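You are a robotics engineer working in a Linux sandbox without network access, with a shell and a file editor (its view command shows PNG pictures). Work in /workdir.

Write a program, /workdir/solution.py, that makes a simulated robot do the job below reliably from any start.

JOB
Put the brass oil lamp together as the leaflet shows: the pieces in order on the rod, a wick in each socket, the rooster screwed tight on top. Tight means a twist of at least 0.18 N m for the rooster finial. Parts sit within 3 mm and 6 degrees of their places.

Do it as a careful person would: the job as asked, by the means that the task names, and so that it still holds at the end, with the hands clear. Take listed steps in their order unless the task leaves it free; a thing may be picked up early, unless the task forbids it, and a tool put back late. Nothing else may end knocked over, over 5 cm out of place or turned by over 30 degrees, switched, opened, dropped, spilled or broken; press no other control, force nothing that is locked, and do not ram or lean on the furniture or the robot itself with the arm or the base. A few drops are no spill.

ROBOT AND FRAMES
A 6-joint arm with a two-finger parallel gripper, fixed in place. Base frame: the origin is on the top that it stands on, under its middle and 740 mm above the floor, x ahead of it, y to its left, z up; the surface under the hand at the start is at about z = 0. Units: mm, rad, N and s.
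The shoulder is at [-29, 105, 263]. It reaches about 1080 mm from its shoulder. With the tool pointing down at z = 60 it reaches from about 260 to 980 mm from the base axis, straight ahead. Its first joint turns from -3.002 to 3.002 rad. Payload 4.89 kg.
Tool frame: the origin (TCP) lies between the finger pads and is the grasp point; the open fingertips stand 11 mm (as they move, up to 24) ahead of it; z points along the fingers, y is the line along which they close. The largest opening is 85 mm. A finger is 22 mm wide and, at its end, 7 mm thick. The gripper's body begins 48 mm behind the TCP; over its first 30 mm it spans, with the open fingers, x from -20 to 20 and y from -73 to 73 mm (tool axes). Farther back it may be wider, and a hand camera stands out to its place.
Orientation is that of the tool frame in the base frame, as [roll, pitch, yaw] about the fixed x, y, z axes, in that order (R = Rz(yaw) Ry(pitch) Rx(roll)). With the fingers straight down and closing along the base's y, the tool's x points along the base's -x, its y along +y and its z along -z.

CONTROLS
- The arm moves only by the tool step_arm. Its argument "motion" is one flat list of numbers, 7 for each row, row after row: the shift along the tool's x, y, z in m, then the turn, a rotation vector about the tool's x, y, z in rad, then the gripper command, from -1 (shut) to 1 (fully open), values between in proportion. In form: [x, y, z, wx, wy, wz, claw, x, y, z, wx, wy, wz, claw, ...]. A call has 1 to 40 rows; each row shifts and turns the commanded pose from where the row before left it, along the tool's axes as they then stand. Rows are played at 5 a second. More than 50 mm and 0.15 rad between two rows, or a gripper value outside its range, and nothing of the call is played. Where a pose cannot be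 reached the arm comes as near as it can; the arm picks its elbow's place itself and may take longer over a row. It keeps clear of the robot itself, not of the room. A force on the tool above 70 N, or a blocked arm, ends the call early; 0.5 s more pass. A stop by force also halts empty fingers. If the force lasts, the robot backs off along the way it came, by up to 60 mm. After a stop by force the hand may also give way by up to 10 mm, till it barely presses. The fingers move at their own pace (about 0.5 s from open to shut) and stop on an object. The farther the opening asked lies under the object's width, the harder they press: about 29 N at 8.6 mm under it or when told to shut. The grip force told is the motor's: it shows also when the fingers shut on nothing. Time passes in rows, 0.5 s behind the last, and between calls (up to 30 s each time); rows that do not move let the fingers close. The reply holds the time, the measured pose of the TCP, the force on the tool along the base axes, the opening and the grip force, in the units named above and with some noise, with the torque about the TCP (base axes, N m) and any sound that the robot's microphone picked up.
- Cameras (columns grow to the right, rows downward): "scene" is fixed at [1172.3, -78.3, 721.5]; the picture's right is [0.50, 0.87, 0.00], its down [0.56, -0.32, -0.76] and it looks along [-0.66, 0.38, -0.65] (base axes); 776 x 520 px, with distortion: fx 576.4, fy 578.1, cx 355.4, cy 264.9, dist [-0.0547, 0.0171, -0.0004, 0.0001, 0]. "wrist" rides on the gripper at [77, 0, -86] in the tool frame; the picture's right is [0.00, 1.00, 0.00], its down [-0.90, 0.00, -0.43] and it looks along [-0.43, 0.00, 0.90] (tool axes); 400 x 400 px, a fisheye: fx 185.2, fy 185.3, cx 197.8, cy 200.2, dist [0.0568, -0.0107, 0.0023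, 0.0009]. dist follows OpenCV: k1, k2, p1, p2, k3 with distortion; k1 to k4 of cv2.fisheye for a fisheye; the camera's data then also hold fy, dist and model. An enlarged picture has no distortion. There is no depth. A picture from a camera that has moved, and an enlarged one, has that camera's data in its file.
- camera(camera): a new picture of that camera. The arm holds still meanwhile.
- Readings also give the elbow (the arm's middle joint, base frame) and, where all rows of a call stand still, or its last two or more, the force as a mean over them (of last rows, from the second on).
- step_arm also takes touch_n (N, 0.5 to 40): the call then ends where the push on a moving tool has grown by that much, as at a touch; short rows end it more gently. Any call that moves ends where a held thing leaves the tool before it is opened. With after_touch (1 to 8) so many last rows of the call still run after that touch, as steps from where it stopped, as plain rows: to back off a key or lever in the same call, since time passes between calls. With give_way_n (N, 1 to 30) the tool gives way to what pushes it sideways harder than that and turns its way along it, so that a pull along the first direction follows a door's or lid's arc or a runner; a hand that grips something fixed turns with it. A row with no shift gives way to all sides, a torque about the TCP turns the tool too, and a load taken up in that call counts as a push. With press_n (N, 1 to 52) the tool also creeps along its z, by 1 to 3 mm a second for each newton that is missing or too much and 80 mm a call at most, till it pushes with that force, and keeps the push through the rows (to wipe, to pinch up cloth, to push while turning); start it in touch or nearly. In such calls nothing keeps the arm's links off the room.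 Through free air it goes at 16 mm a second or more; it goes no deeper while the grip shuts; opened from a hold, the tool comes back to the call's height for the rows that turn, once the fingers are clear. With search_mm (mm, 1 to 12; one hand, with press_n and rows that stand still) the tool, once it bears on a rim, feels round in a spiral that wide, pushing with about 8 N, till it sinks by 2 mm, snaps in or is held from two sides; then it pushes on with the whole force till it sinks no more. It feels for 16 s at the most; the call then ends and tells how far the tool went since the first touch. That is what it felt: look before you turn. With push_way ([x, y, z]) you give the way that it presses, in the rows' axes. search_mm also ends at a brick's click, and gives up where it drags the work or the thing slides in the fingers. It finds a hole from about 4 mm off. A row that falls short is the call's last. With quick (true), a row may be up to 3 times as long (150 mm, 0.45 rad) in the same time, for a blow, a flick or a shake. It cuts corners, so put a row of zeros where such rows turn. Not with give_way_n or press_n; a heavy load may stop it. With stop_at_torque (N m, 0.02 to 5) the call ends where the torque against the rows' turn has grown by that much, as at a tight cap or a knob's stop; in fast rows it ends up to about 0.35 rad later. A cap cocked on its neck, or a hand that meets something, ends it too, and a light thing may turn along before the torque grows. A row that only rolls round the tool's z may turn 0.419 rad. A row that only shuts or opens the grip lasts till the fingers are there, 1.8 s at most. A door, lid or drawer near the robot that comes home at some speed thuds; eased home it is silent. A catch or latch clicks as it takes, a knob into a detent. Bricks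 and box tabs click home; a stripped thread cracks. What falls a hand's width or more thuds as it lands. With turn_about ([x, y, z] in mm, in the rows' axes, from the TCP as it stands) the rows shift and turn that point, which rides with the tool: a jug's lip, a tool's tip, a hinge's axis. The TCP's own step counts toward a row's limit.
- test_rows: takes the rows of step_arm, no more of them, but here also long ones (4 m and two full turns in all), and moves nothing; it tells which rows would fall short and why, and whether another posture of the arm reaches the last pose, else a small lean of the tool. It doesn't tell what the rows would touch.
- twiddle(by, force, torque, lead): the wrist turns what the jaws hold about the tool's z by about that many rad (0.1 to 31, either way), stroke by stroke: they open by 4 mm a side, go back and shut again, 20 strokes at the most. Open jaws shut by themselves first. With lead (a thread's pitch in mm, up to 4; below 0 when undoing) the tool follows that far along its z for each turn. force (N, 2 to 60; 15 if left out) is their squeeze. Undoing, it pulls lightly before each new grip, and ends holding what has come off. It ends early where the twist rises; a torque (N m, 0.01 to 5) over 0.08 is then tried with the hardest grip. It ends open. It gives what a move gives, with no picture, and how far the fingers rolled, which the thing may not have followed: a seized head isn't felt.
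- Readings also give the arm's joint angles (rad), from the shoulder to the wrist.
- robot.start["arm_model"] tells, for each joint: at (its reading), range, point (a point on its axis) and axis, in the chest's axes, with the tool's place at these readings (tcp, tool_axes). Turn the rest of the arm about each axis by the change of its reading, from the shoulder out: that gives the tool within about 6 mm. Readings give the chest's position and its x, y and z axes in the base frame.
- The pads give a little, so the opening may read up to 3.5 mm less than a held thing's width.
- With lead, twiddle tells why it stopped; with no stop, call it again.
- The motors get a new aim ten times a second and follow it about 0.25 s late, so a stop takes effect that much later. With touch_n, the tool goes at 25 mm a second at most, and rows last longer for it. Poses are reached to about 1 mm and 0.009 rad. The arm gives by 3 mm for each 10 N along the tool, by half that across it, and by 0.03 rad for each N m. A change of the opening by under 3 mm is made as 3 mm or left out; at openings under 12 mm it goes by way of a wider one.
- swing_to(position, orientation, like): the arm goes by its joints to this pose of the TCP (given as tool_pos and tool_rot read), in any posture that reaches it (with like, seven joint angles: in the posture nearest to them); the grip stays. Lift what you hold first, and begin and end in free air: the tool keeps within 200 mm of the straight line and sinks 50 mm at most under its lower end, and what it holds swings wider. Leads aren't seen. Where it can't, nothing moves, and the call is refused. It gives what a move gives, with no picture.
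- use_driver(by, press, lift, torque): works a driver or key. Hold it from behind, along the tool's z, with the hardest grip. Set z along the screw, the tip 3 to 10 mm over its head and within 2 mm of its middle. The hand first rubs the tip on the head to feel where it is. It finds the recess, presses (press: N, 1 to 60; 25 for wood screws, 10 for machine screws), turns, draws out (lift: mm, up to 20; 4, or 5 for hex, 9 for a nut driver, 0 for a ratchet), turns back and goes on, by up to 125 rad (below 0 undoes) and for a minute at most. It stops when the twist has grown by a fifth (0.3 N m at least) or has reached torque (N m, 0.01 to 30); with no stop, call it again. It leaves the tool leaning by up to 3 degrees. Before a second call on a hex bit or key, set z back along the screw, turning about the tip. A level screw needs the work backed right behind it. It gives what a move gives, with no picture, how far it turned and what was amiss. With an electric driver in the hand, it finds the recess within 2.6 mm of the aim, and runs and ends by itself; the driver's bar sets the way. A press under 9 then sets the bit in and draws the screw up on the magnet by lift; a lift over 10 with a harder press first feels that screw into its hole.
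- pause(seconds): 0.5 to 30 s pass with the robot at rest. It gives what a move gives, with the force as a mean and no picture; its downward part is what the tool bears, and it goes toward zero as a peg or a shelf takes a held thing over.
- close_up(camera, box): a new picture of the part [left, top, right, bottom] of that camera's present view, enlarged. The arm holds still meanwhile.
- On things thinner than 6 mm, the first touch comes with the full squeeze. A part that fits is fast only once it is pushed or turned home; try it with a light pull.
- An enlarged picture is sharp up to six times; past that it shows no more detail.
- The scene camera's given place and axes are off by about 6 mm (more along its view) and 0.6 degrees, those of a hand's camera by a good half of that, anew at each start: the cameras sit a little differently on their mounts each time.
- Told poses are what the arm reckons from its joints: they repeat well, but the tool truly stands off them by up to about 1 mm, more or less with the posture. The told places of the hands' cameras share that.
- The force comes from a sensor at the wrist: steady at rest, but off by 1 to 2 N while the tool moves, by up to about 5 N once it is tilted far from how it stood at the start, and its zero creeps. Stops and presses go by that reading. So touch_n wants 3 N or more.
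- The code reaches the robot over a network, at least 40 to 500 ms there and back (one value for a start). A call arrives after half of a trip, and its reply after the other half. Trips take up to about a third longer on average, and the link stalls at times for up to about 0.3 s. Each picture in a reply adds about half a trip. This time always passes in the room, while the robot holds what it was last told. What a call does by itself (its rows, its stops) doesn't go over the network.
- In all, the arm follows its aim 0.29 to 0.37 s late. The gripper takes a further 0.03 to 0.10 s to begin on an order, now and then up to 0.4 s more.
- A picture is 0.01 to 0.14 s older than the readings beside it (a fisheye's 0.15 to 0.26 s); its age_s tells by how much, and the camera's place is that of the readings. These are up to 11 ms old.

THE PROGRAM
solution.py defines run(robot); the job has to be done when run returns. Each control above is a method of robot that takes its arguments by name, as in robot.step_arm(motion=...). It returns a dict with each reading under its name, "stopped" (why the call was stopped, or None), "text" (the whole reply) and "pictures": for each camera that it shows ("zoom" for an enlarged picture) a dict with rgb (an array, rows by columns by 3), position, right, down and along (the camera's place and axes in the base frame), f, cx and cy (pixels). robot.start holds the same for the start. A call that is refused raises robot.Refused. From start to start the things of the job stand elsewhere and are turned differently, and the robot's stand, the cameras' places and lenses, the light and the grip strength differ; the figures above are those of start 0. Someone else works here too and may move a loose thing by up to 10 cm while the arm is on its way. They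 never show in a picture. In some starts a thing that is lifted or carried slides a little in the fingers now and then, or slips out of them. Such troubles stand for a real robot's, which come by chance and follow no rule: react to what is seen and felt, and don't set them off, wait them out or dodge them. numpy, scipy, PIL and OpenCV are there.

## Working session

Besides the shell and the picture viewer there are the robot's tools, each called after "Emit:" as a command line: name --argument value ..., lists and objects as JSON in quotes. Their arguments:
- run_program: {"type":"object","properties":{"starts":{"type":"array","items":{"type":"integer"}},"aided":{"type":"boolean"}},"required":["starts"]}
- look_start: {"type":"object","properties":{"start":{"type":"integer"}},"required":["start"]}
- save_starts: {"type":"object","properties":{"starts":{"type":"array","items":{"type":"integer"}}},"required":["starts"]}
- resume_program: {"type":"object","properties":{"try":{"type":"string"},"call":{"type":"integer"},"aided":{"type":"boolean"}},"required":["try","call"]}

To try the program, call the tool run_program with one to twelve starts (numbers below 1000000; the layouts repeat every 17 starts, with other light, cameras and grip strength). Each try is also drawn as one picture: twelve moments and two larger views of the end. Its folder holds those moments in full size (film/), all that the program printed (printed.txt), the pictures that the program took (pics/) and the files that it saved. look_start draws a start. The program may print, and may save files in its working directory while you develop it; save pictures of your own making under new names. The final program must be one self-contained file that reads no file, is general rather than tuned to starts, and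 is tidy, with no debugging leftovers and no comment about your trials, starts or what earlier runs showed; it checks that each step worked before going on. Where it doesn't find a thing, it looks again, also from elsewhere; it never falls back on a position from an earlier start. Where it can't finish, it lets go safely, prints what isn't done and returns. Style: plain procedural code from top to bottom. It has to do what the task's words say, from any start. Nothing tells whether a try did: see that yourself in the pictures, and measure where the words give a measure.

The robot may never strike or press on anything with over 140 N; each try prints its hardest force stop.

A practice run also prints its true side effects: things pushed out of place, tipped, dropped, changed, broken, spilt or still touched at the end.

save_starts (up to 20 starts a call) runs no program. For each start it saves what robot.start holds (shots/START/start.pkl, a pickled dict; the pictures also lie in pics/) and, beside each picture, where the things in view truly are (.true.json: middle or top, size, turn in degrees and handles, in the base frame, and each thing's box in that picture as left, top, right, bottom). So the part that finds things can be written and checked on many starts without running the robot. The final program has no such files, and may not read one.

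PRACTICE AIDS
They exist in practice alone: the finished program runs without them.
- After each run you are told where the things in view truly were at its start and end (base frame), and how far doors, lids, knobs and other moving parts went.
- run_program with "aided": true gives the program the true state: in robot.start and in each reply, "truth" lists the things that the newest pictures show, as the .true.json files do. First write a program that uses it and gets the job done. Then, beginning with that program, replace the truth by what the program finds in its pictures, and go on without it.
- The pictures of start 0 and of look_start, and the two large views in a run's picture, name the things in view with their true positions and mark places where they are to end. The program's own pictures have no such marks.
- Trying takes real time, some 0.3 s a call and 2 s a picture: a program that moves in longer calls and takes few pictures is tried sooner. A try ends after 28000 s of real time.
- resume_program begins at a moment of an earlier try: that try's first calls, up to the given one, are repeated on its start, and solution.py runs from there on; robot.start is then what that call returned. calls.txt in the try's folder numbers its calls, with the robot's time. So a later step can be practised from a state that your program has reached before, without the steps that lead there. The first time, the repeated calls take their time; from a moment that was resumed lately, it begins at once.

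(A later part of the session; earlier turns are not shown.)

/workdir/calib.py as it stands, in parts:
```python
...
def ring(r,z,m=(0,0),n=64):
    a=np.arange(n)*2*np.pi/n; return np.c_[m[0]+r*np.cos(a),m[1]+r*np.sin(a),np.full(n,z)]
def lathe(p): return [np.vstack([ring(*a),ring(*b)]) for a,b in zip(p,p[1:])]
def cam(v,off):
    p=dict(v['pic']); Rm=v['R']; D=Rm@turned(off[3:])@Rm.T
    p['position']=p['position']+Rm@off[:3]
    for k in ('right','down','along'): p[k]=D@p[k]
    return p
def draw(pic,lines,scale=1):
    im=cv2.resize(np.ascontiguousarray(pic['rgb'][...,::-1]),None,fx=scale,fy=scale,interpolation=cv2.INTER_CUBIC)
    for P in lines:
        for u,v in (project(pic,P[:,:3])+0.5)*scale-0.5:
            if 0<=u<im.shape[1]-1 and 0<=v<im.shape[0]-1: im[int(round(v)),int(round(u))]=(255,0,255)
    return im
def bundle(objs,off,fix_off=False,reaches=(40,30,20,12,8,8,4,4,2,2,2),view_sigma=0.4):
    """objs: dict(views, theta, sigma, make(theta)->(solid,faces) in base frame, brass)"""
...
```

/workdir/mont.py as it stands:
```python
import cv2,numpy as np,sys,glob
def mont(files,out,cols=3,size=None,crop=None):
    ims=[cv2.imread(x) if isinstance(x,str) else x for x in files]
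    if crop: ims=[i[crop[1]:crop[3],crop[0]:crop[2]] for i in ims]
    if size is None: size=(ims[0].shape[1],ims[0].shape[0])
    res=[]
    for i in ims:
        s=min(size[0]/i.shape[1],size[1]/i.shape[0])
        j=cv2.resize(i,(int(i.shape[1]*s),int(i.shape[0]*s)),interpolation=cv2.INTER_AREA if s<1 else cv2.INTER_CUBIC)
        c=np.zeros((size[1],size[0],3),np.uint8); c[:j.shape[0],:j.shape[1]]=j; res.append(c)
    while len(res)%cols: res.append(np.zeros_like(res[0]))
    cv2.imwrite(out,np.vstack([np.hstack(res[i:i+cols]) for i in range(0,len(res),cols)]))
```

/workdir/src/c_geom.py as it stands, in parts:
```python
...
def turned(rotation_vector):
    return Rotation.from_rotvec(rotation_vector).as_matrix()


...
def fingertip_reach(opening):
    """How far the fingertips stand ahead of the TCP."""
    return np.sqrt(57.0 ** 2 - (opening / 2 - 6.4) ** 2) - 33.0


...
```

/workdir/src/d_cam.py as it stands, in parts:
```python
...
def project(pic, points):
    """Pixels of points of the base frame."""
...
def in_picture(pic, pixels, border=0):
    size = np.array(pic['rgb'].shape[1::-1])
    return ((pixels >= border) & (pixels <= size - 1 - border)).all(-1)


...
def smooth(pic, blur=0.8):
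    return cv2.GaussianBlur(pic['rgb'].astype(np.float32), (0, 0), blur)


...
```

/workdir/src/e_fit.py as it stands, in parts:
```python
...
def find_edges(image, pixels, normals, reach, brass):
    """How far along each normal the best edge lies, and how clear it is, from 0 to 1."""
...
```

View /workdir/v/a.png

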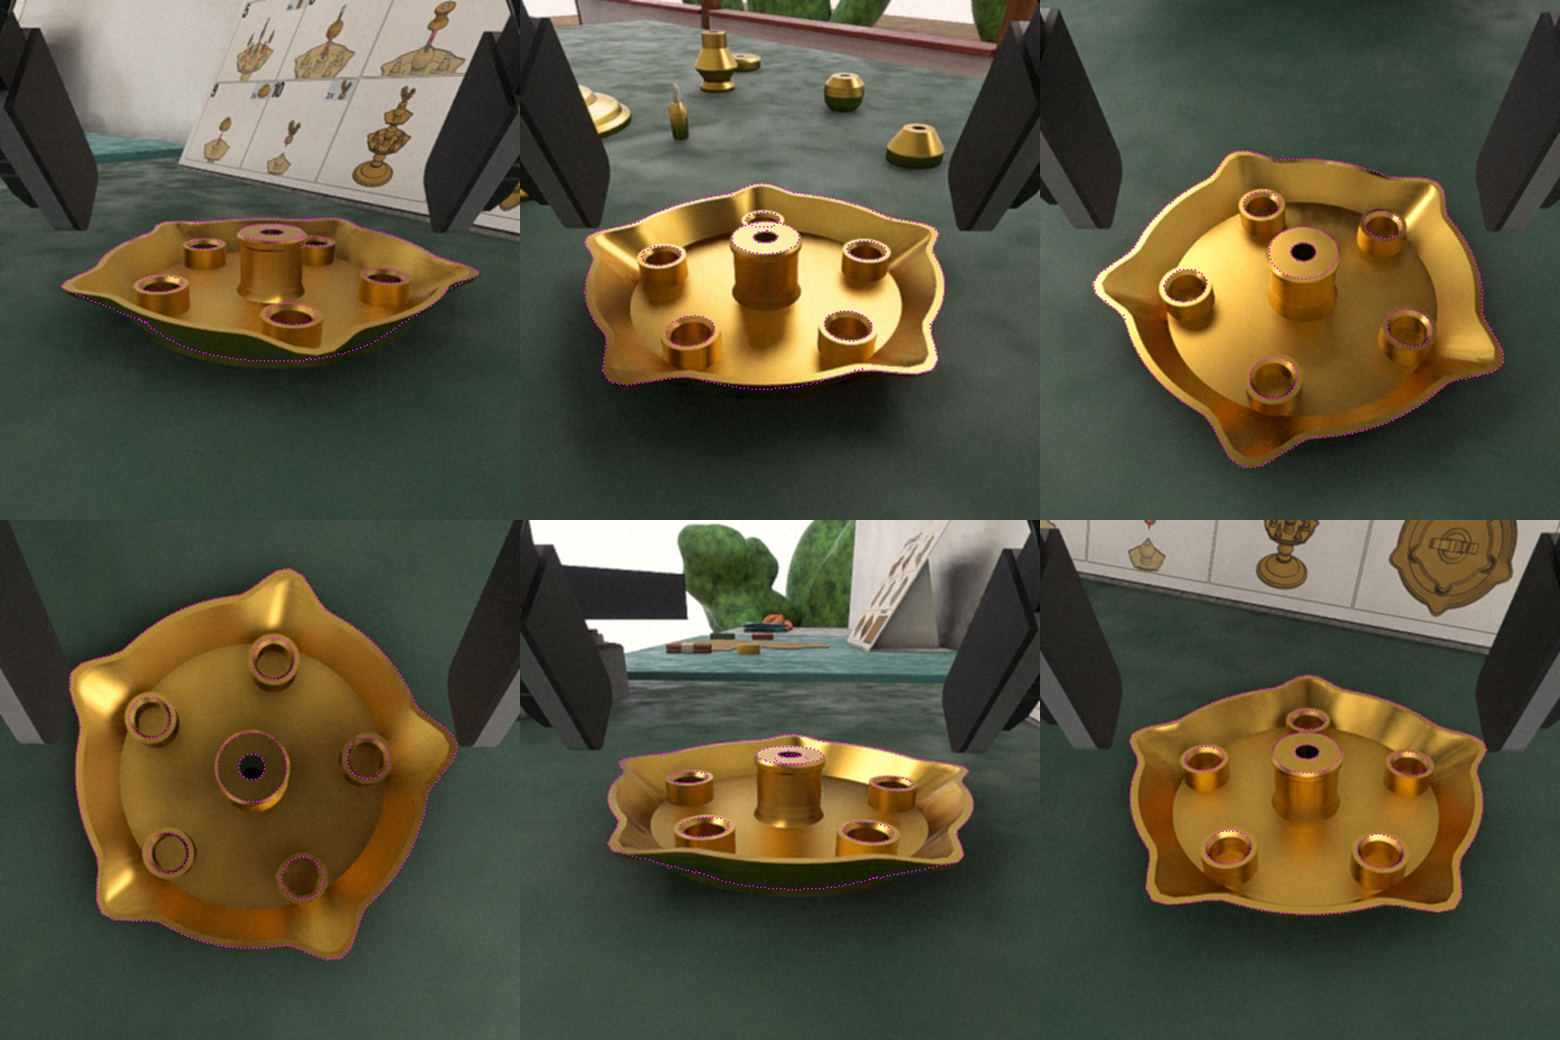

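View /workdir/v/b.png

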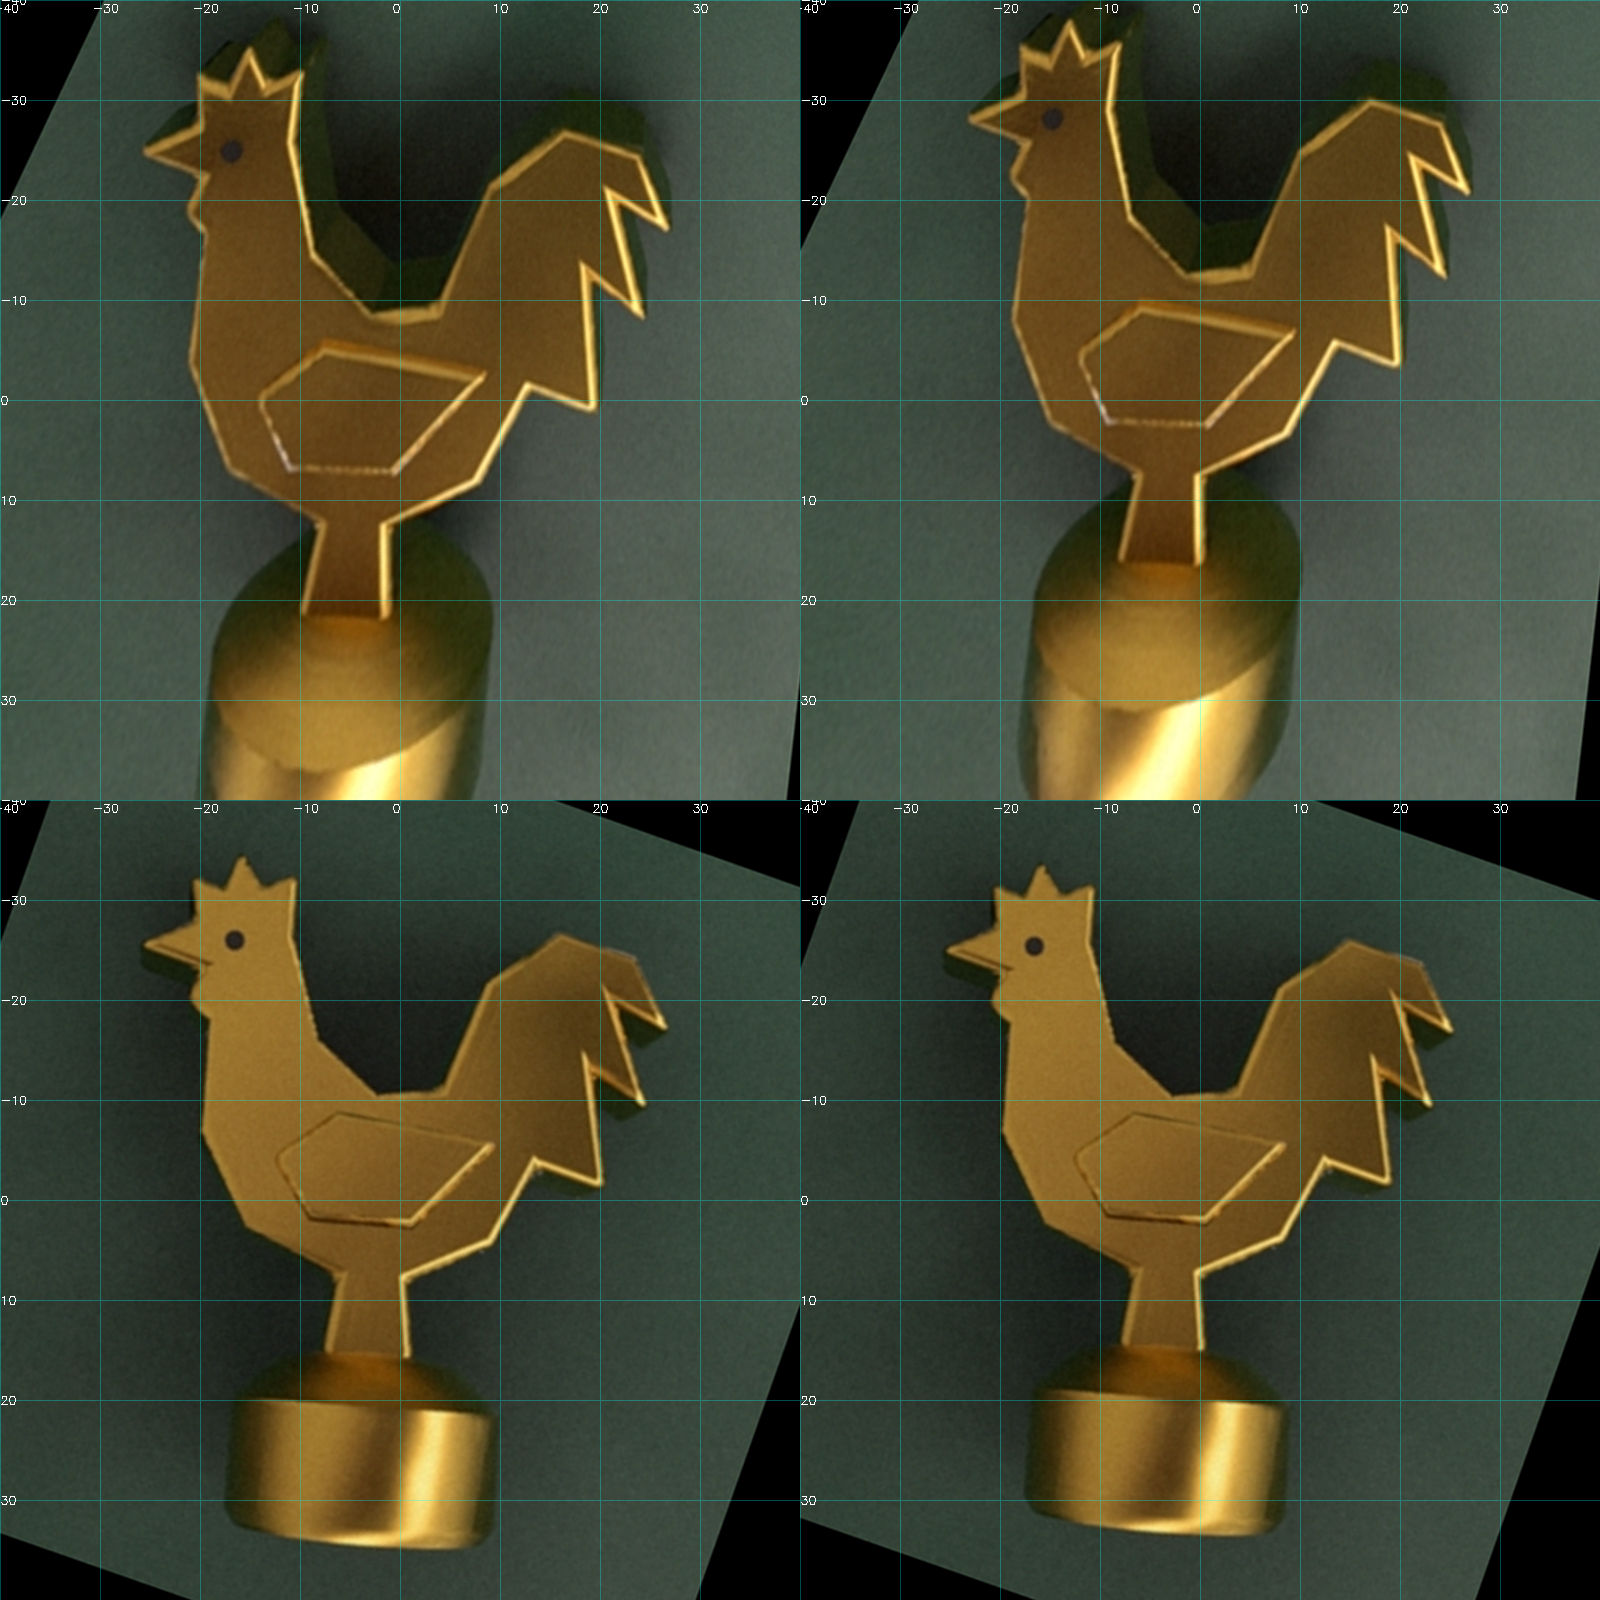

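```bash
cd /workdir && cat > cal4.py <<'E'
from calib import *
V=pickle.load(open('runs/008_start16/views.pkl','rb')); off=np.load('off16.npy')
c=np.array(V[52]['truth']['centre'])
PX=np.array([(326,1352),(337,1270),(245,1226),(202,1132),(205,1000),(144,944),(196,920),(194,880),(241,858),(296,879),(318,1040),(377,1095),(443,1088),(487,985),(559,935),(635,957),(667,1028),(645,1106),(603,1186),(537,1163),(493,1244),(405,1279),(409,1357)],float)
PARTS=[(0,1,21,22),(1,2,3,11,12,19,20,21),(3,4,10,11),(4,6,7,8,9,10),(4,5,6),(12,13,14,15,16,17,18,19)]
W=np.c_[PX[:,0]/10-40,-((PX[:,1]-800)/10-40)]
o0=np.array([-4.3,-33.2]); a=np.radians(86); ez=np.array([np.cos(a),np.sin(a)]); ex=np.array([ez[1],-ez[0]])
poly=np.c_[(W-o0)@ex,(W-o0)@ez]; poly[:,1]*=0.985
t9=np.radians(9)
Z=np.r_[ez*np.cos(t9),-np.sin(t9)]; X=np.r_[ex,0]; R0=np.column_stack([X,np.cross(Z,X),Z]); P0=np.r_[c[:2]+o0,14.7]
def make(t):
    R=turned(t[3:6]/40)@R0; h=t[6]; nut=t[7:15].reshape(-1,2); q=t[16:].reshape(-1,2)
    solid=[np.vstack([ring(*n) for n in nut])]+[np.vstack([np.c_[q[list(p),0],np.full(len(p),y),q[list(p),1]] for y in (-h,h)]) for p in PARTS]
    return [[t[:3]+P@R.T for P in solid]]
th=np.r_[P0,0,0,0,5, 12,0,13,1,13,12,6,17.5, 0,poly.ravel()]
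o=dict(views=V[52:58],theta=th,sigma=np.r_[2,2,2,2,2,2,np.full(len(th)-6,1e-6)],make=make)
_,dv,ims,res=bundle([o],off,True,reaches=(20,12,8,6,6),view_sigma=0.2); print(o['fit'][:6],res)
o['theta']=o['fit']; o['sigma']=np.r_[2,2,2,2,2,2,1, 1,1e-6,.1,1,.1,1,1,1,1, np.full(poly.size,0.7)]
_,dv,ims,res=bundle([o],off,True,reaches=(8,6,4,4,3,3,2,2,2),view_sigma=0.2); t=o['fit']; print(t[:16],res,dv)
print(t[16:].reshape(-1,2).round(1).tolist()); print((turned(t[3:6]/40)@R0).round(3))
mont([cv2.resize(i[::-1,::-1],None,fx=1.3,fy=1.3,interpolation=cv2.INTER_CUBIC) for i in ims],'v/a.png',3)
E
python3 cal4.py
python3 - <<'E'
import pickle,cv2,numpy as np
from mont import mont
V=pickle.load(open('/workdir/runs/008_start16/views.pkl','rb'))
mont([cv2.resize(np.ascontiguousarray(V[i]['pic']['rgb'][::-1,::-1,::-1]),None,fx=1.3,fy=1.3,interpolation=cv2.INTER_CUBIC) for i in (5,6,7,8,9,3)],'/workdir/v/b.png',3)
E
```

```text
[358.55 734.09  14.59  -0.14   0.17  -0.04] [0.43 0.39 0.42 0.36 0.47 0.37]
[358.53 734.08  14.8    0.08   0.87  -0.31   4.62  12.11  -0.    13.04   1.7   13.05  12.37   7.34  16.77   0.  ] [0.81 0.85 0.78 0.72 0.83 0.75] [[ 0.   -0.14 -0.12]
 [-0.14  0.07  0.07]
 [-0.06 -0.02 -0.02]
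 [ 0.24  0.12  0.16]
 [-0.02 -0.11 -0.16]
 [-0.03  0.07  0.07]]
[[-4.0, 17.5], [-4.0, 24.7], [-13.2, 28.7], [-18.0, 37.9], [-18.1, 51.5], [-25.5, 55.8], [-20.0, 58.6], [-20.7, 62.8], [-15.7, 65.9], [-11.1, 63.6], [-7.7, 47.8], [-1.2, 42.4], [5.9, 43.5], [9.2, 54.5], [16.2, 60.2], [23.8, 58.7], [27.4, 51.6], [25.1, 44.1], [21.2, 34.7], [14.5, 37.4], [10.6, 29.3], [2.5, 25.1], [3.6, 17.4]]
[[ 1.   -0.03  0.07]
 [-0.08 -0.15  0.98]
 [-0.02 -0.99 -0.16]]
```

View /workdir/v/a.png

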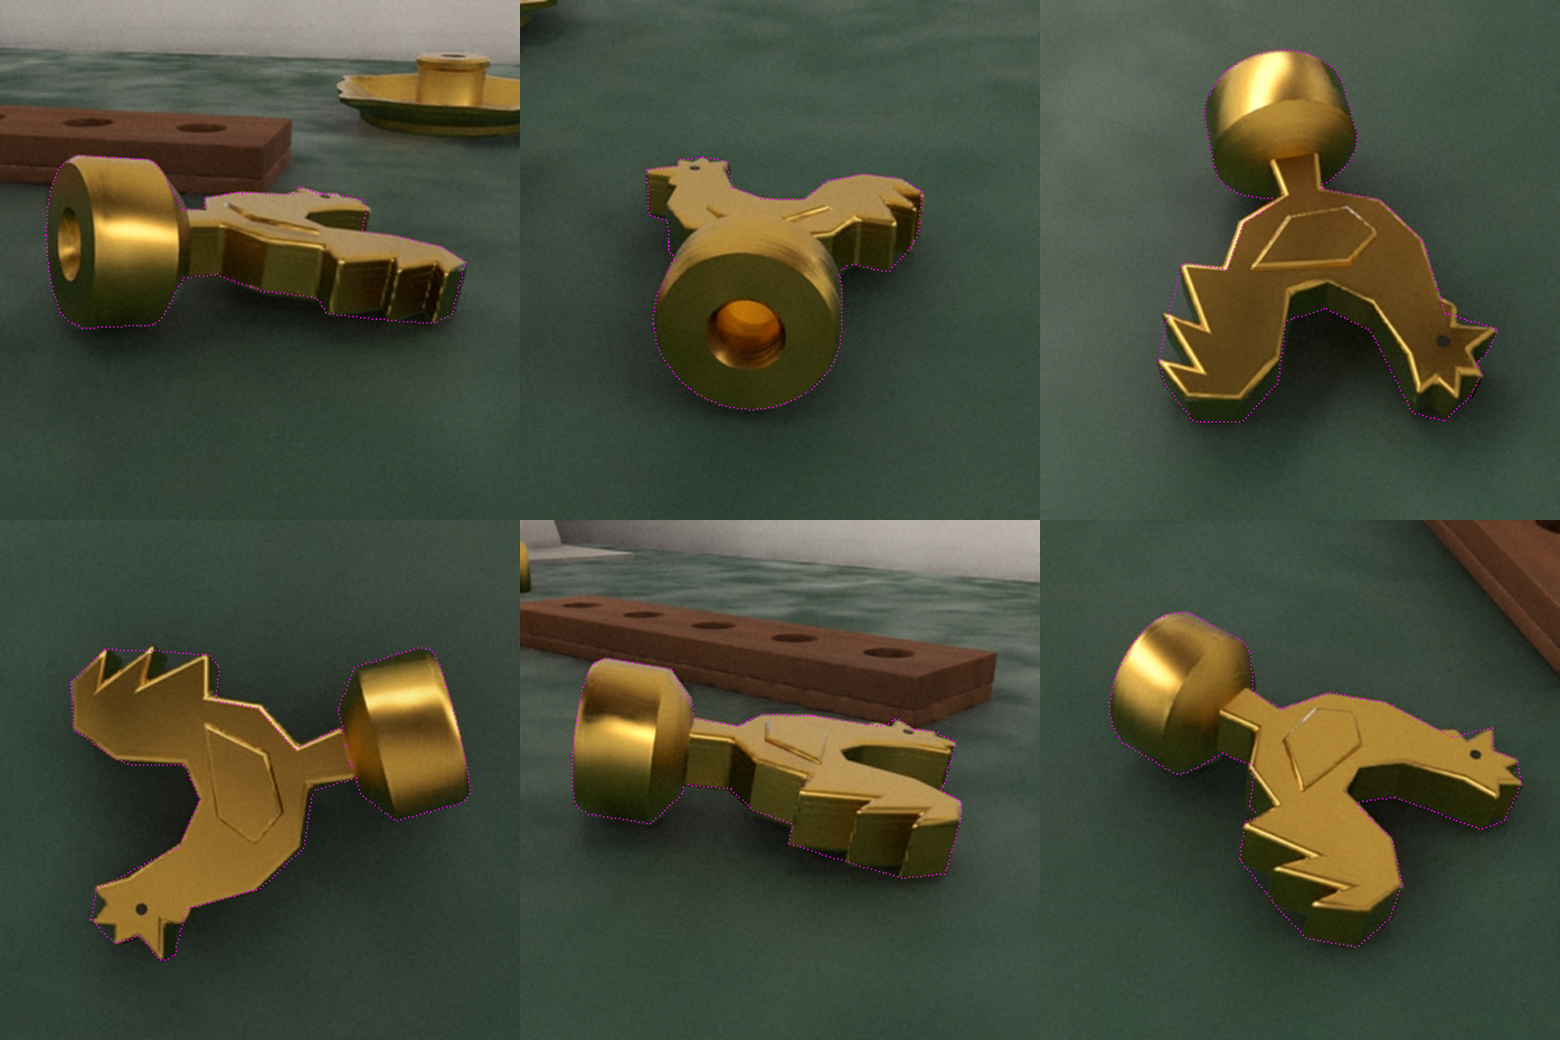

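View /workdir/v/b.png

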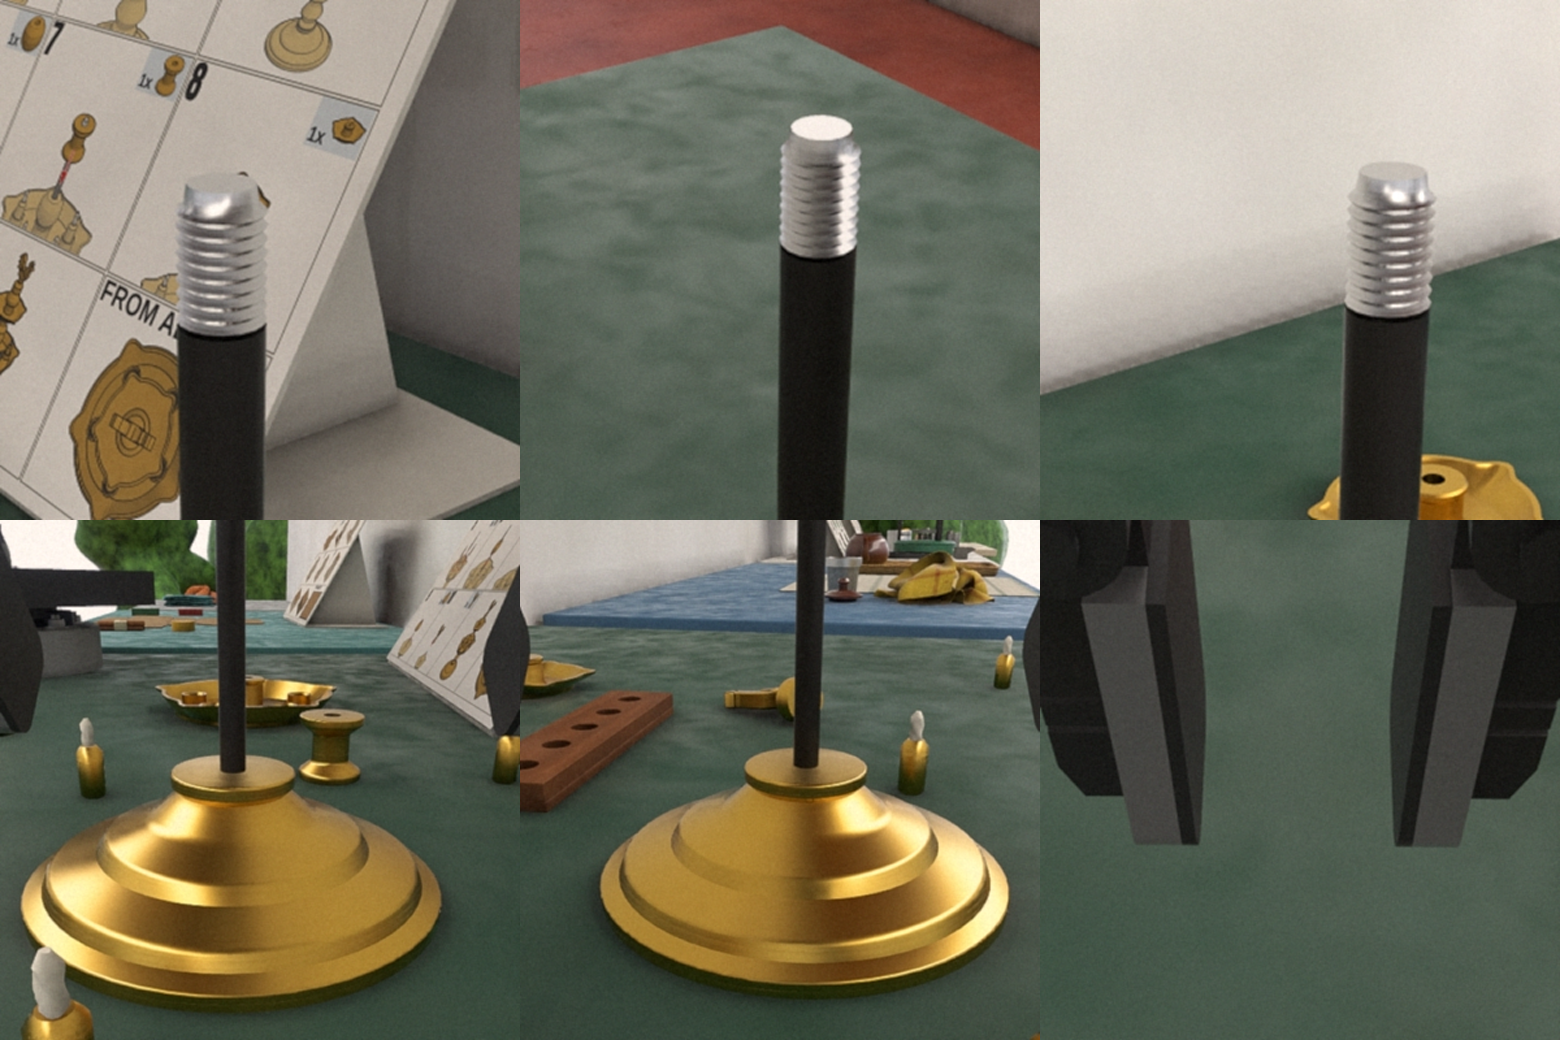

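```bash
cd /workdir && cat > cal5.py <<'E'
from calib import *
V=pickle.load(open('runs/008_start16/views.pkl','rb')); off=np.load('off16.npy')
prof=[(66,0),(66,3),(61,6),(59,10),(44,19),(41,22.5),(27,29),(22,34),(16,35),(19,37),(19,39.5)]
def make(t):
    q=t[3:].reshape(-1,2); return [[P+t[:3] for P in l] for l in (lathe(q),[ring(*q[-1])])]
s=np.full((len(prof),2),2.); s[0]=1e-6; s[1,0]=1e-6
o=dict(views=V[8:10],theta=np.r_[239,577,0,np.ravel(prof)],sigma=np.r_[2,2,.2,s.ravel()],make=make)
_,dv,ims,res=bundle([o],off,True,reaches=(10,8,6,4,4,3,3,2,2),view_sigma=0.2); print(o['fit'][:3],o['fit'][3:].reshape(-1,2).round(1).tolist(),res)
c=o['fit'][:3]
def make(t):
    r,top,th,tr=t[2:]
    return [[P+np.r_[t[:2],0] for P in l] for l in ([np.vstack([ring(r,60),ring(r,top-2.5),ring(tr,top)])],[ring(tr,top)],[ring(r,th)])]
o=dict(views=V[5:10],theta=np.r_[c[:2],4,239,225,3],sigma=np.r_[2,2,.3,2,2,.3],make=make,brass=False)
_,dv,im2,res=bundle([o],off,True,reaches=(12,10,8,6,4,4,3,3,2,2),view_sigma=0.2); print(o['fit'],res,dv)
ims+=im2[:3]
objs=[]
for v in V[:5]:
    def make(t,v=v):
        half,tip,thick,xw,ln,rub,dx,dy=t
        box=lambda s,y0,xs:np.array([(x+dx,s*(half+y)+dy,tip-z) for x in xs for y,z in ((y0,0),(thick,0),(thick,ln),(y0,ln))])@v['R'].T+v['pos']
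        return [[box(s,0,(-xw,xw)) for s in (-1,1)],[box(s,rub,(xw,)) for s in (-1,1)]]
    o=dict(views=[v],theta=np.r_[v['width']/2,fingertip_reach(v['width']),7.5,11,37.5,1.3,0,0],sigma=np.r_[1,2,1,1e-6,1,1,1e-6,1],make=make,brass=False,flat=False)
    _,dv,im2,res=bundle([o],off,True,reaches=(10,8,6,4,4,3,3,2,2),view_sigma=1e-4); print(v['width'],o['theta'][:2],o['fit'],res); ims+=im2
mont([cv2.resize(i[::-1,::-1],None,fx=1.0,fy=1.0,interpolation=cv2.INTER_CUBIC) for i in ims],'v/a.png',4)
E
python3 cal5.py
```

```text
[238.85 576.83  -0.38] [[66.0, -0.0], [66.0, 5.4], [61.0, 6.0], [58.2, 12.0], [43.6, 19.4], [40.3, 21.2], [25.6, 27.2], [20.4, 31.6], [16.0, 35.0], [19.0, 36.6], [19.4, 40.0]] [0.91 0.96]
[238.87 576.74   3.96 238.66 225.49   3.03] [0.84 0.88 0.85 0.93 0.99] [[ 0.09 -0.15 -0.2 ]
 [ 0.1   0.15  0.11]
 [-0.23  0.02  0.09]
 [-0.01  0.03 -0.01]
 [ 0.04 -0.05  0.01]]
85.2 [42.6  11.03] [43.11 11.08  6.85 11.   37.75  1.65  0.   -0.03] [0.9]
64.0 [32.   17.93] [32.48 18.29  6.78 11.   37.71  1.64  0.   -0.02] [0.88]
42.0 [21.  22.1] [21.33 19.54  6.77 11.   36.12  1.64 -0.   -0.03] [0.9]
21.2 [10.6  23.85] [10.68 23.74  6.74 11.   39.6   1.63  0.   -0.02] [0.92]
0.0 [ 0.   23.64] [-0.17 21.22  7.66 11.   35.58  0.96 -0.   -0.13] [0.77]
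```

View /workdir/v/a.png

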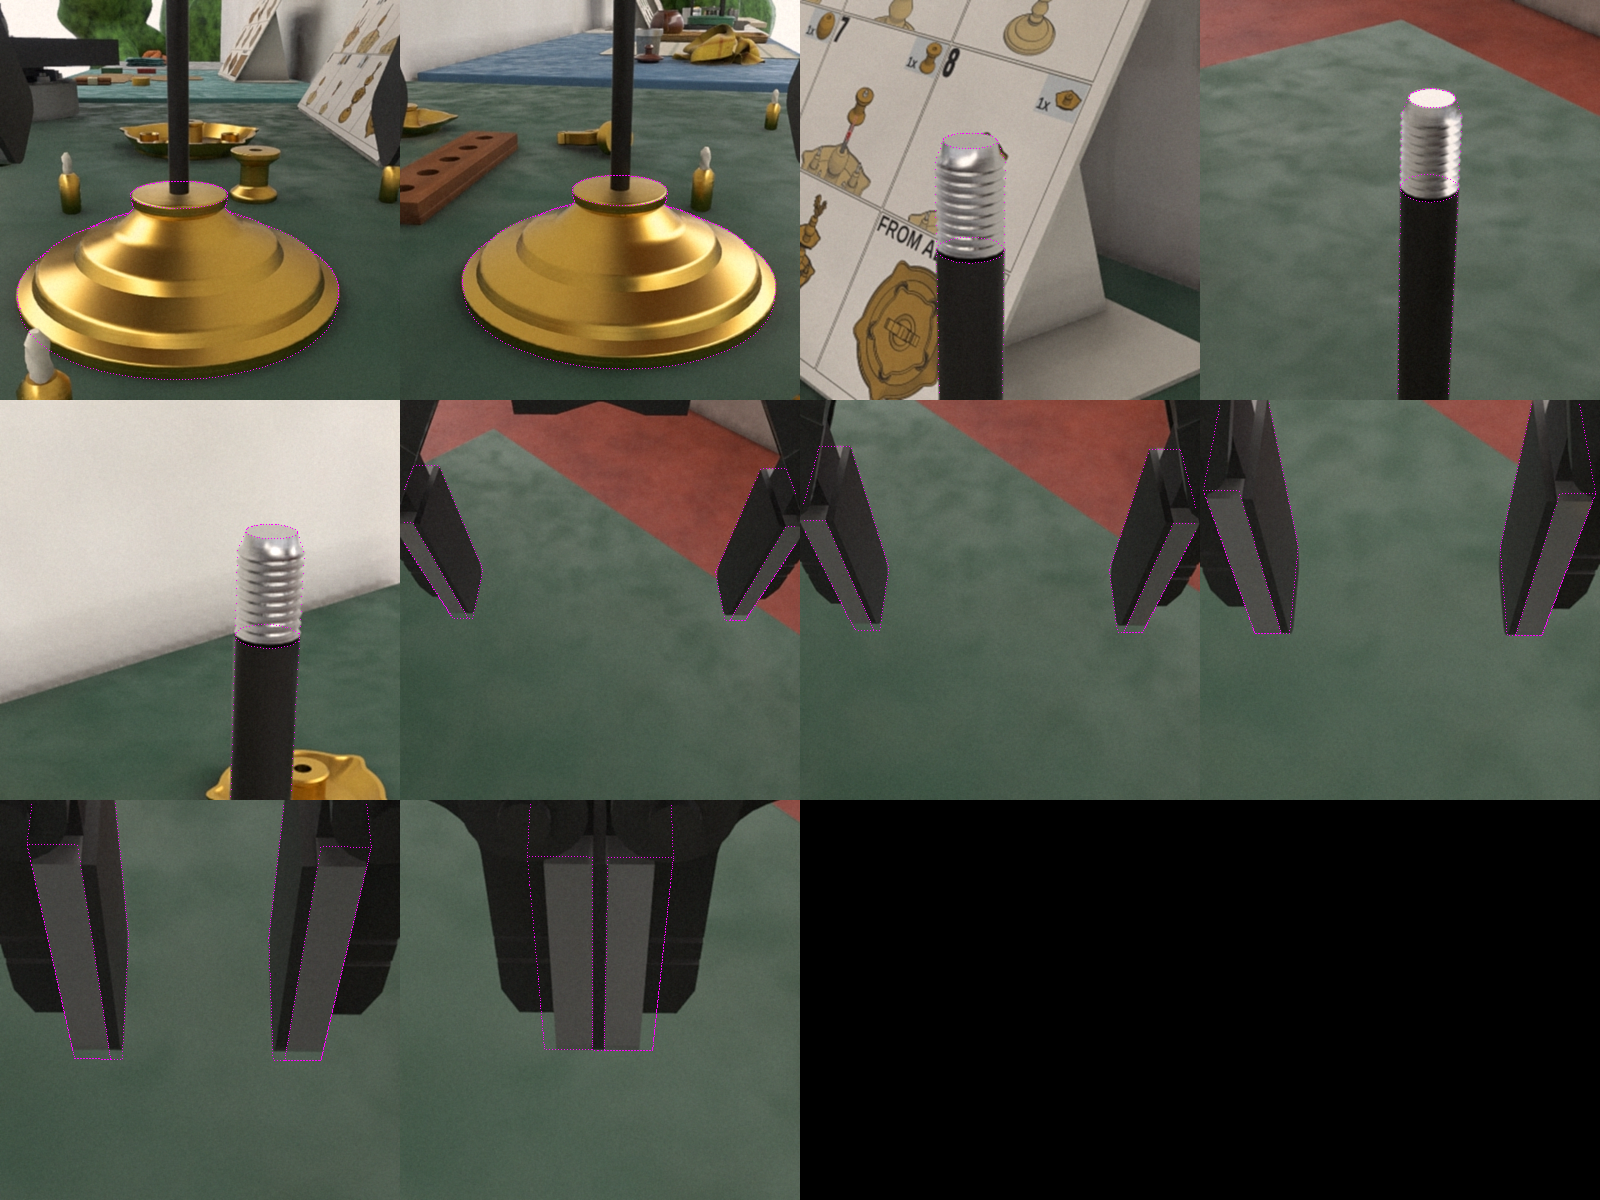

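```bash
cd /workdir && cat > cal6.py <<'E'
from calib import *
from scipy.optimize import least_squares
V=pickle.load(open('runs/008_start16/views.pkl','rb')); off=np.load('off16.npy')
def local(v,off):
    p=cam(v,off); R=v['R']; p['position']=R.T@(p['position']-v['pos'])
    for k in ('right','down','along'): p[k]=R.T@p[k]
    return p
def model(t,w):
    dh,dz,thick,xw,ln,rub,dx,dy=t; half=w/2+dh; tip=fingertip_reach(w)+dz
    box=lambda s,y0,xs:np.array([(x+dx,s*(half+y)+dy,tip-z) for x in xs for y,z in ((y0,0),(thick,0),(thick,ln),(y0,ln))])
    segs=[]
    for s in (-1,1):
        g=box(s,rub,(xw,)); segs+=[(g[k],g[(k+1)%4]) for k in range(4)]
        b=box(s,0,(xw,-xw)); segs+=[(b[0],b[4]),(b[4],b[7])]
    return segs
t=np.array([0,-2.2,6.8,11,37.5,1.6,0.5,0]); P=[local(v,off) for v in V[:5]]
def pts(t,i):
    S=model(t,V[i]['width']); u=np.linspace(.1,.9,12)[:,None]
    return np.vstack([a+(b-a)*u for a,b in S]),np.vstack([np.tile(b-a,(12,1)) for a,b in S])
for reach in (10,8,6,4,3,3,2,2):
    D=[]
    for i in range(4):
        X,T=pts(t,i); px=project(P[i],X); d=project(P[i],X+T*1e-3)-px; N=d[:,::-1]*[1,-1]/np.linalg.norm(d,axis=1)[:,None]
        r,w=find_edges(smooth(P[i],0.6),px,N,reach,False); w*=in_picture(P[i],px,4); D.append((px+N*r[:,None],N,w))
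    f=lambda t:np.concatenate([((project(P[i],pts(t,i)[0])-D[i][0])*D[i][1]).sum(1)*D[i][2] for i in range(4)])
    s=least_squares(f,t,loss='cauchy',f_scale=reach/4); t=s.x; print(t,np.median(abs(s.fun)))
print([np.mean(D[i][2].reshape(12,12),1).round(1) for i in range(4)])
mont([cv2.resize(draw(P[i],[pts(t,i)[0]],2)[::-1,::-1],None,fx=1,fy=1) for i in range(4)],'v/a.png',2)
E
python3 cal6.py
```

```text
[-0.35 -3.29  7.13 10.07 36.5   2.05  1.48 -0.02] 0.5907924178512494
[-0.36 -3.3   7.14 10.06 36.49  2.07  1.5  -0.02] 0.5608931395349016
[-0.36 -3.4   7.12 10.09 36.42  2.05  1.53 -0.02] 0.5369373990709733
[-0.38 -3.7   7.07 10.17 36.31  2.01  1.64 -0.02] 0.44127706219129326
[-0.38 -3.94  7.01 10.25 36.21  1.96  1.71 -0.02] 0.3646074281968965
[-0.38 -4.    6.99 10.27 36.19  1.95  1.73 -0.02] 0.34892548895482733
[-0.38 -4.25  6.93 10.36 36.09  1.91  1.8  -0.02] 0.2543679566610816
[-0.38 -4.28  6.93 10.38 36.08  1.9   1.8  -0.02] 0.2560845850921749
[array([1. , 0.8, 0. , 1. , 0.5, 1. , 1. , 0.8, 0.2, 1. , 0.5, 1. ]), array([1. , 0.9, 0.4, 1. , 0.3, 1. , 1. , 0.9, 0.3, 1. , 0.3, 1. ]), array([1. , 1. , 0.6, 1. , 1. , 1. , 1. , 1. , 0.7, 1. , 0.9, 1. ]), array([1. , 1. , 0.5, 1. , 1. , 0.7, 1. , 1. , 0.7, 1. , 1. , 0.6])]
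```

View /workdir/v/a.png

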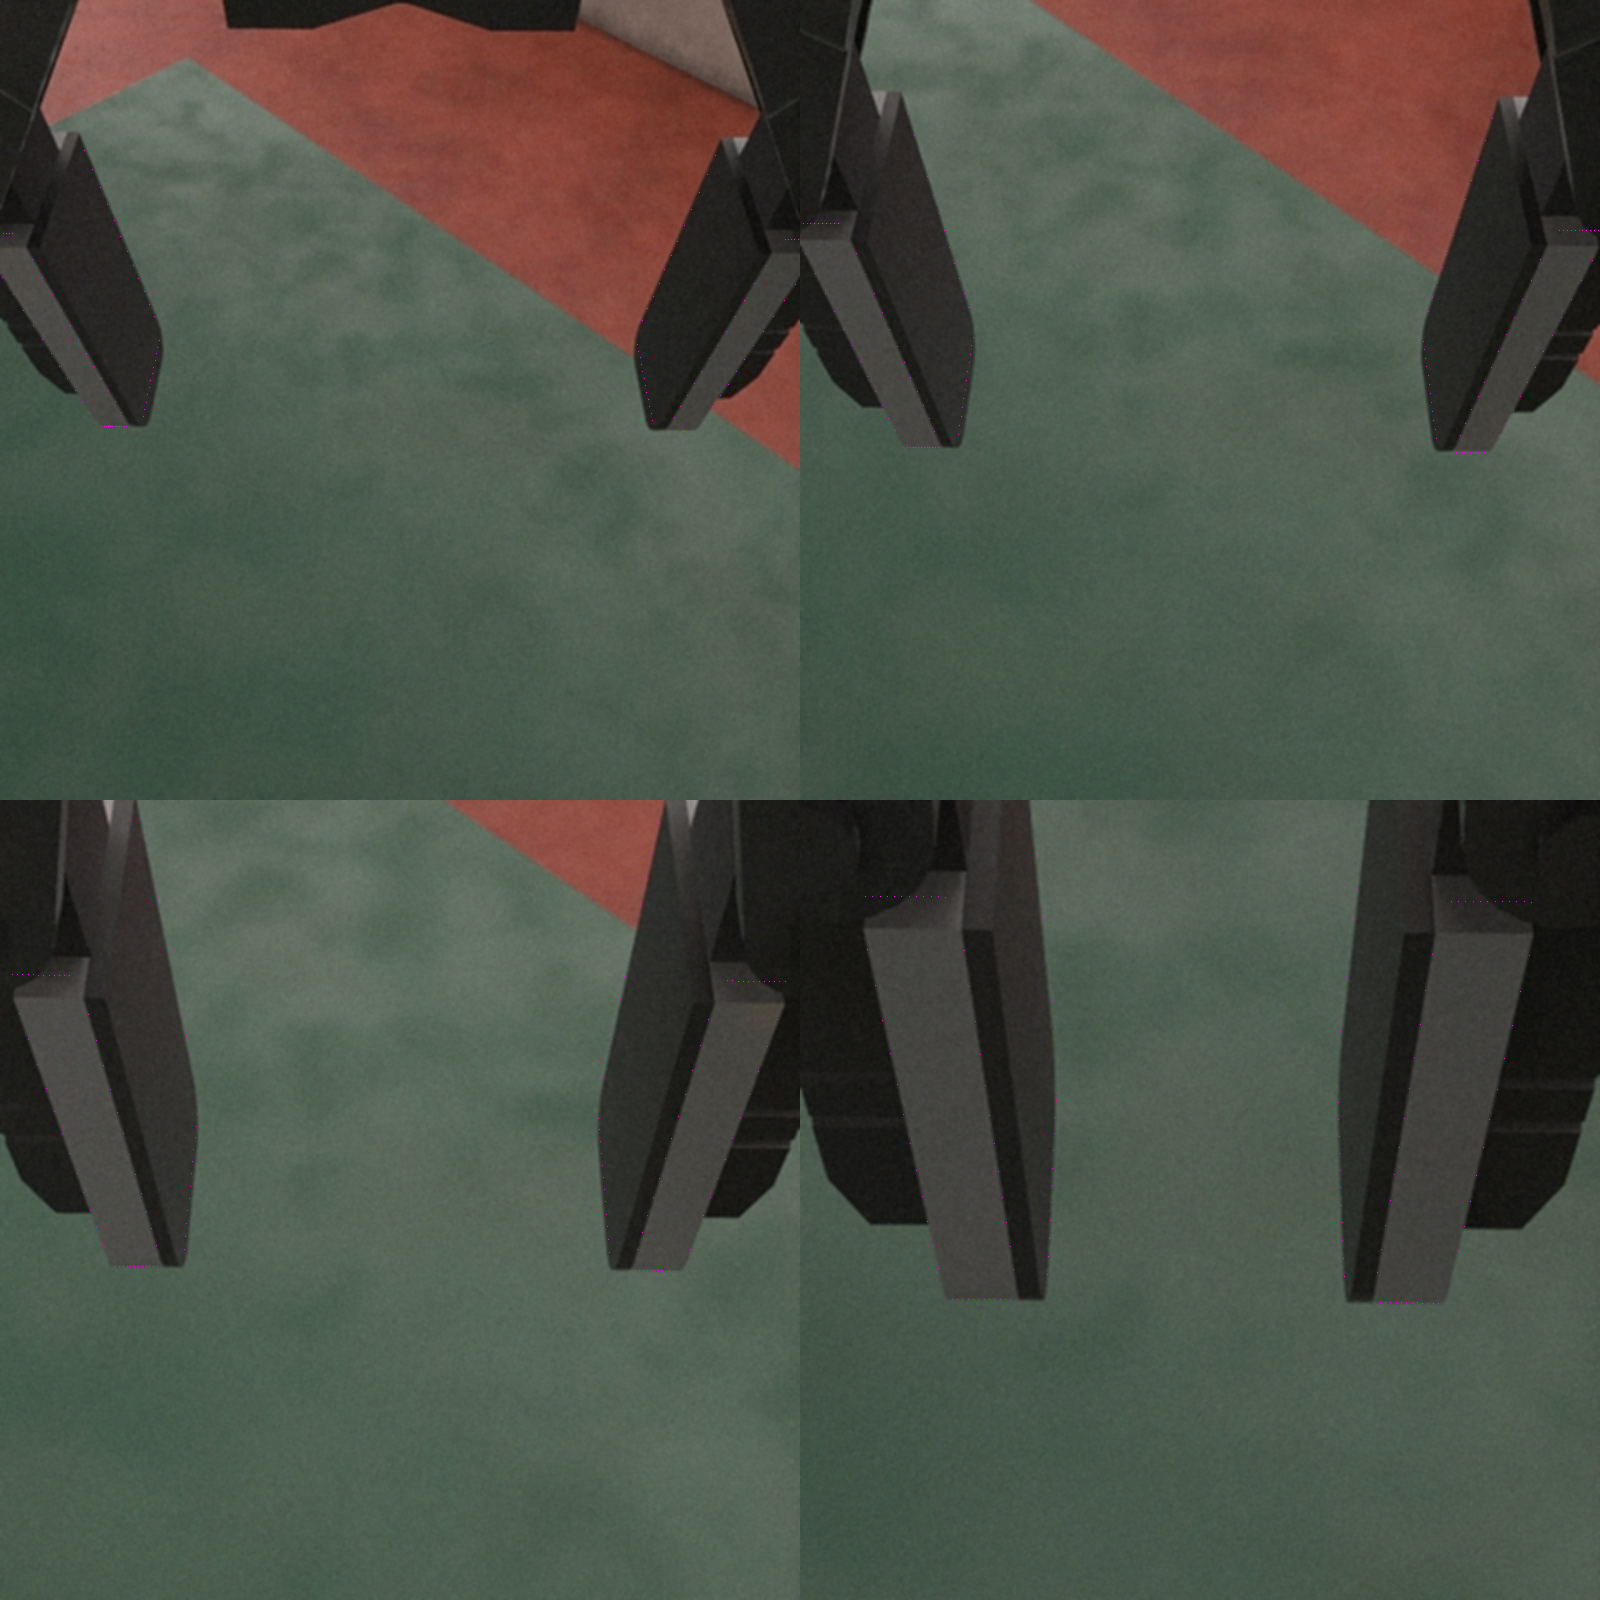

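```bash
cd /workdir && cat > cal6.py <<'E'
from calib import *
from scipy.optimize import least_squares
V=pickle.load(open('runs/008_start16/views.pkl','rb')); off=np.load('off16.npy')
def local(v,off):
    p=cam(v,off); R=v['R']; p['position']=R.T@(p['position']-v['pos'])
    for k in ('right','down','along'): p[k]=R.T@p[k]
    return p
def model(t,w):
    dh,dz,thick,rub,dy,lean,ln,dx=t; half=w/2+dh; tip=fingertip_reach(w)+dz; xw=11
    box=lambda s,y0,xs:np.array([(x+dx,s*(half+y+lean*z/37)+dy,tip-z) for x in xs for y,z in ((y0,0),(thick,0),(thick,ln),(y0,ln))])
    segs=[]
    for s in (-1,1):
        g=box(s,rub,(xw,)); segs+=[(g[k],g[(k+1)%4]) for k in range(4)]
        b=box(s,0,(xw,-xw)); segs+=[(b[0],b[4]),(b[4],b[7])]
    return segs
P=[local(v,off) for v in V[:5]]
def pts(t,i):
    S=model(t,V[i]['width']); u=np.linspace(.1,.9,12)[:,None]
    return np.vstack([a+(b-a)*u for a,b in S]),np.vstack([np.tile(b-a,(12,1)) for a,b in S])
for free in (1e-4,3):
 for i in range(4):
  t0=t=np.array([0,-2.2,6.8,1.7,0,0,35.5,0])
  for reach in (10,8,6,4,3,3,2,2):
    X,T=pts(t,i); px=project(P[i],X); d=project(P[i],X+T*1e-3)-px; N=d[:,::-1]*[1,-1]/np.linalg.norm(d,axis=1)[:,None]
    r,w=find_edges(smooth(P[i],0.6),px,N,reach,False); w*=in_picture(P[i],px,4); D=(px+N*r[:,None],N,w)
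    f=lambda t:np.r_[((project(P[i],pts(t,i)[0])-D[0])*D[1]).sum(1)*D[2],t[-1]/free]
    s=least_squares(f,t,loss='soft_l1',f_scale=reach/4); t=s.x
  print(V[i]['width'],t,np.median(abs(s.fun)).round(2))
E
python3 cal6.py
```

```text
85.2 [-0.63 -2.81  7.4   2.13 -0.04  1.33 34.7  -0.  ] 0.37
64.0 [ 0.12 -2.61  6.94  1.8  -0.01  0.4  34.78 -0.  ] 0.26
42.0 [-0.03 -2.51  6.91  1.79 -0.03  0.42 34.65 -0.  ] 0.41
21.2 [-0.11 -2.41  6.86  1.75 -0.01  0.14 34.63 -0.  ] 0.22
85.2 [  5.6   11.17   9.53   3.53  -0.03   0.01  39.97 -10.67] 0.06
64.0 [ 3.95 11.09  8.87  3.   -0.02  0.   39.58 -9.69] 0.07
42.0 [ 2.54 11.41  8.41  2.58 -0.03 -0.   39.37 -9.38] 0.08
21.2 [ 1.15 11.09  7.94  2.17 -0.01  0.01 39.12 -8.92] 0.08
```

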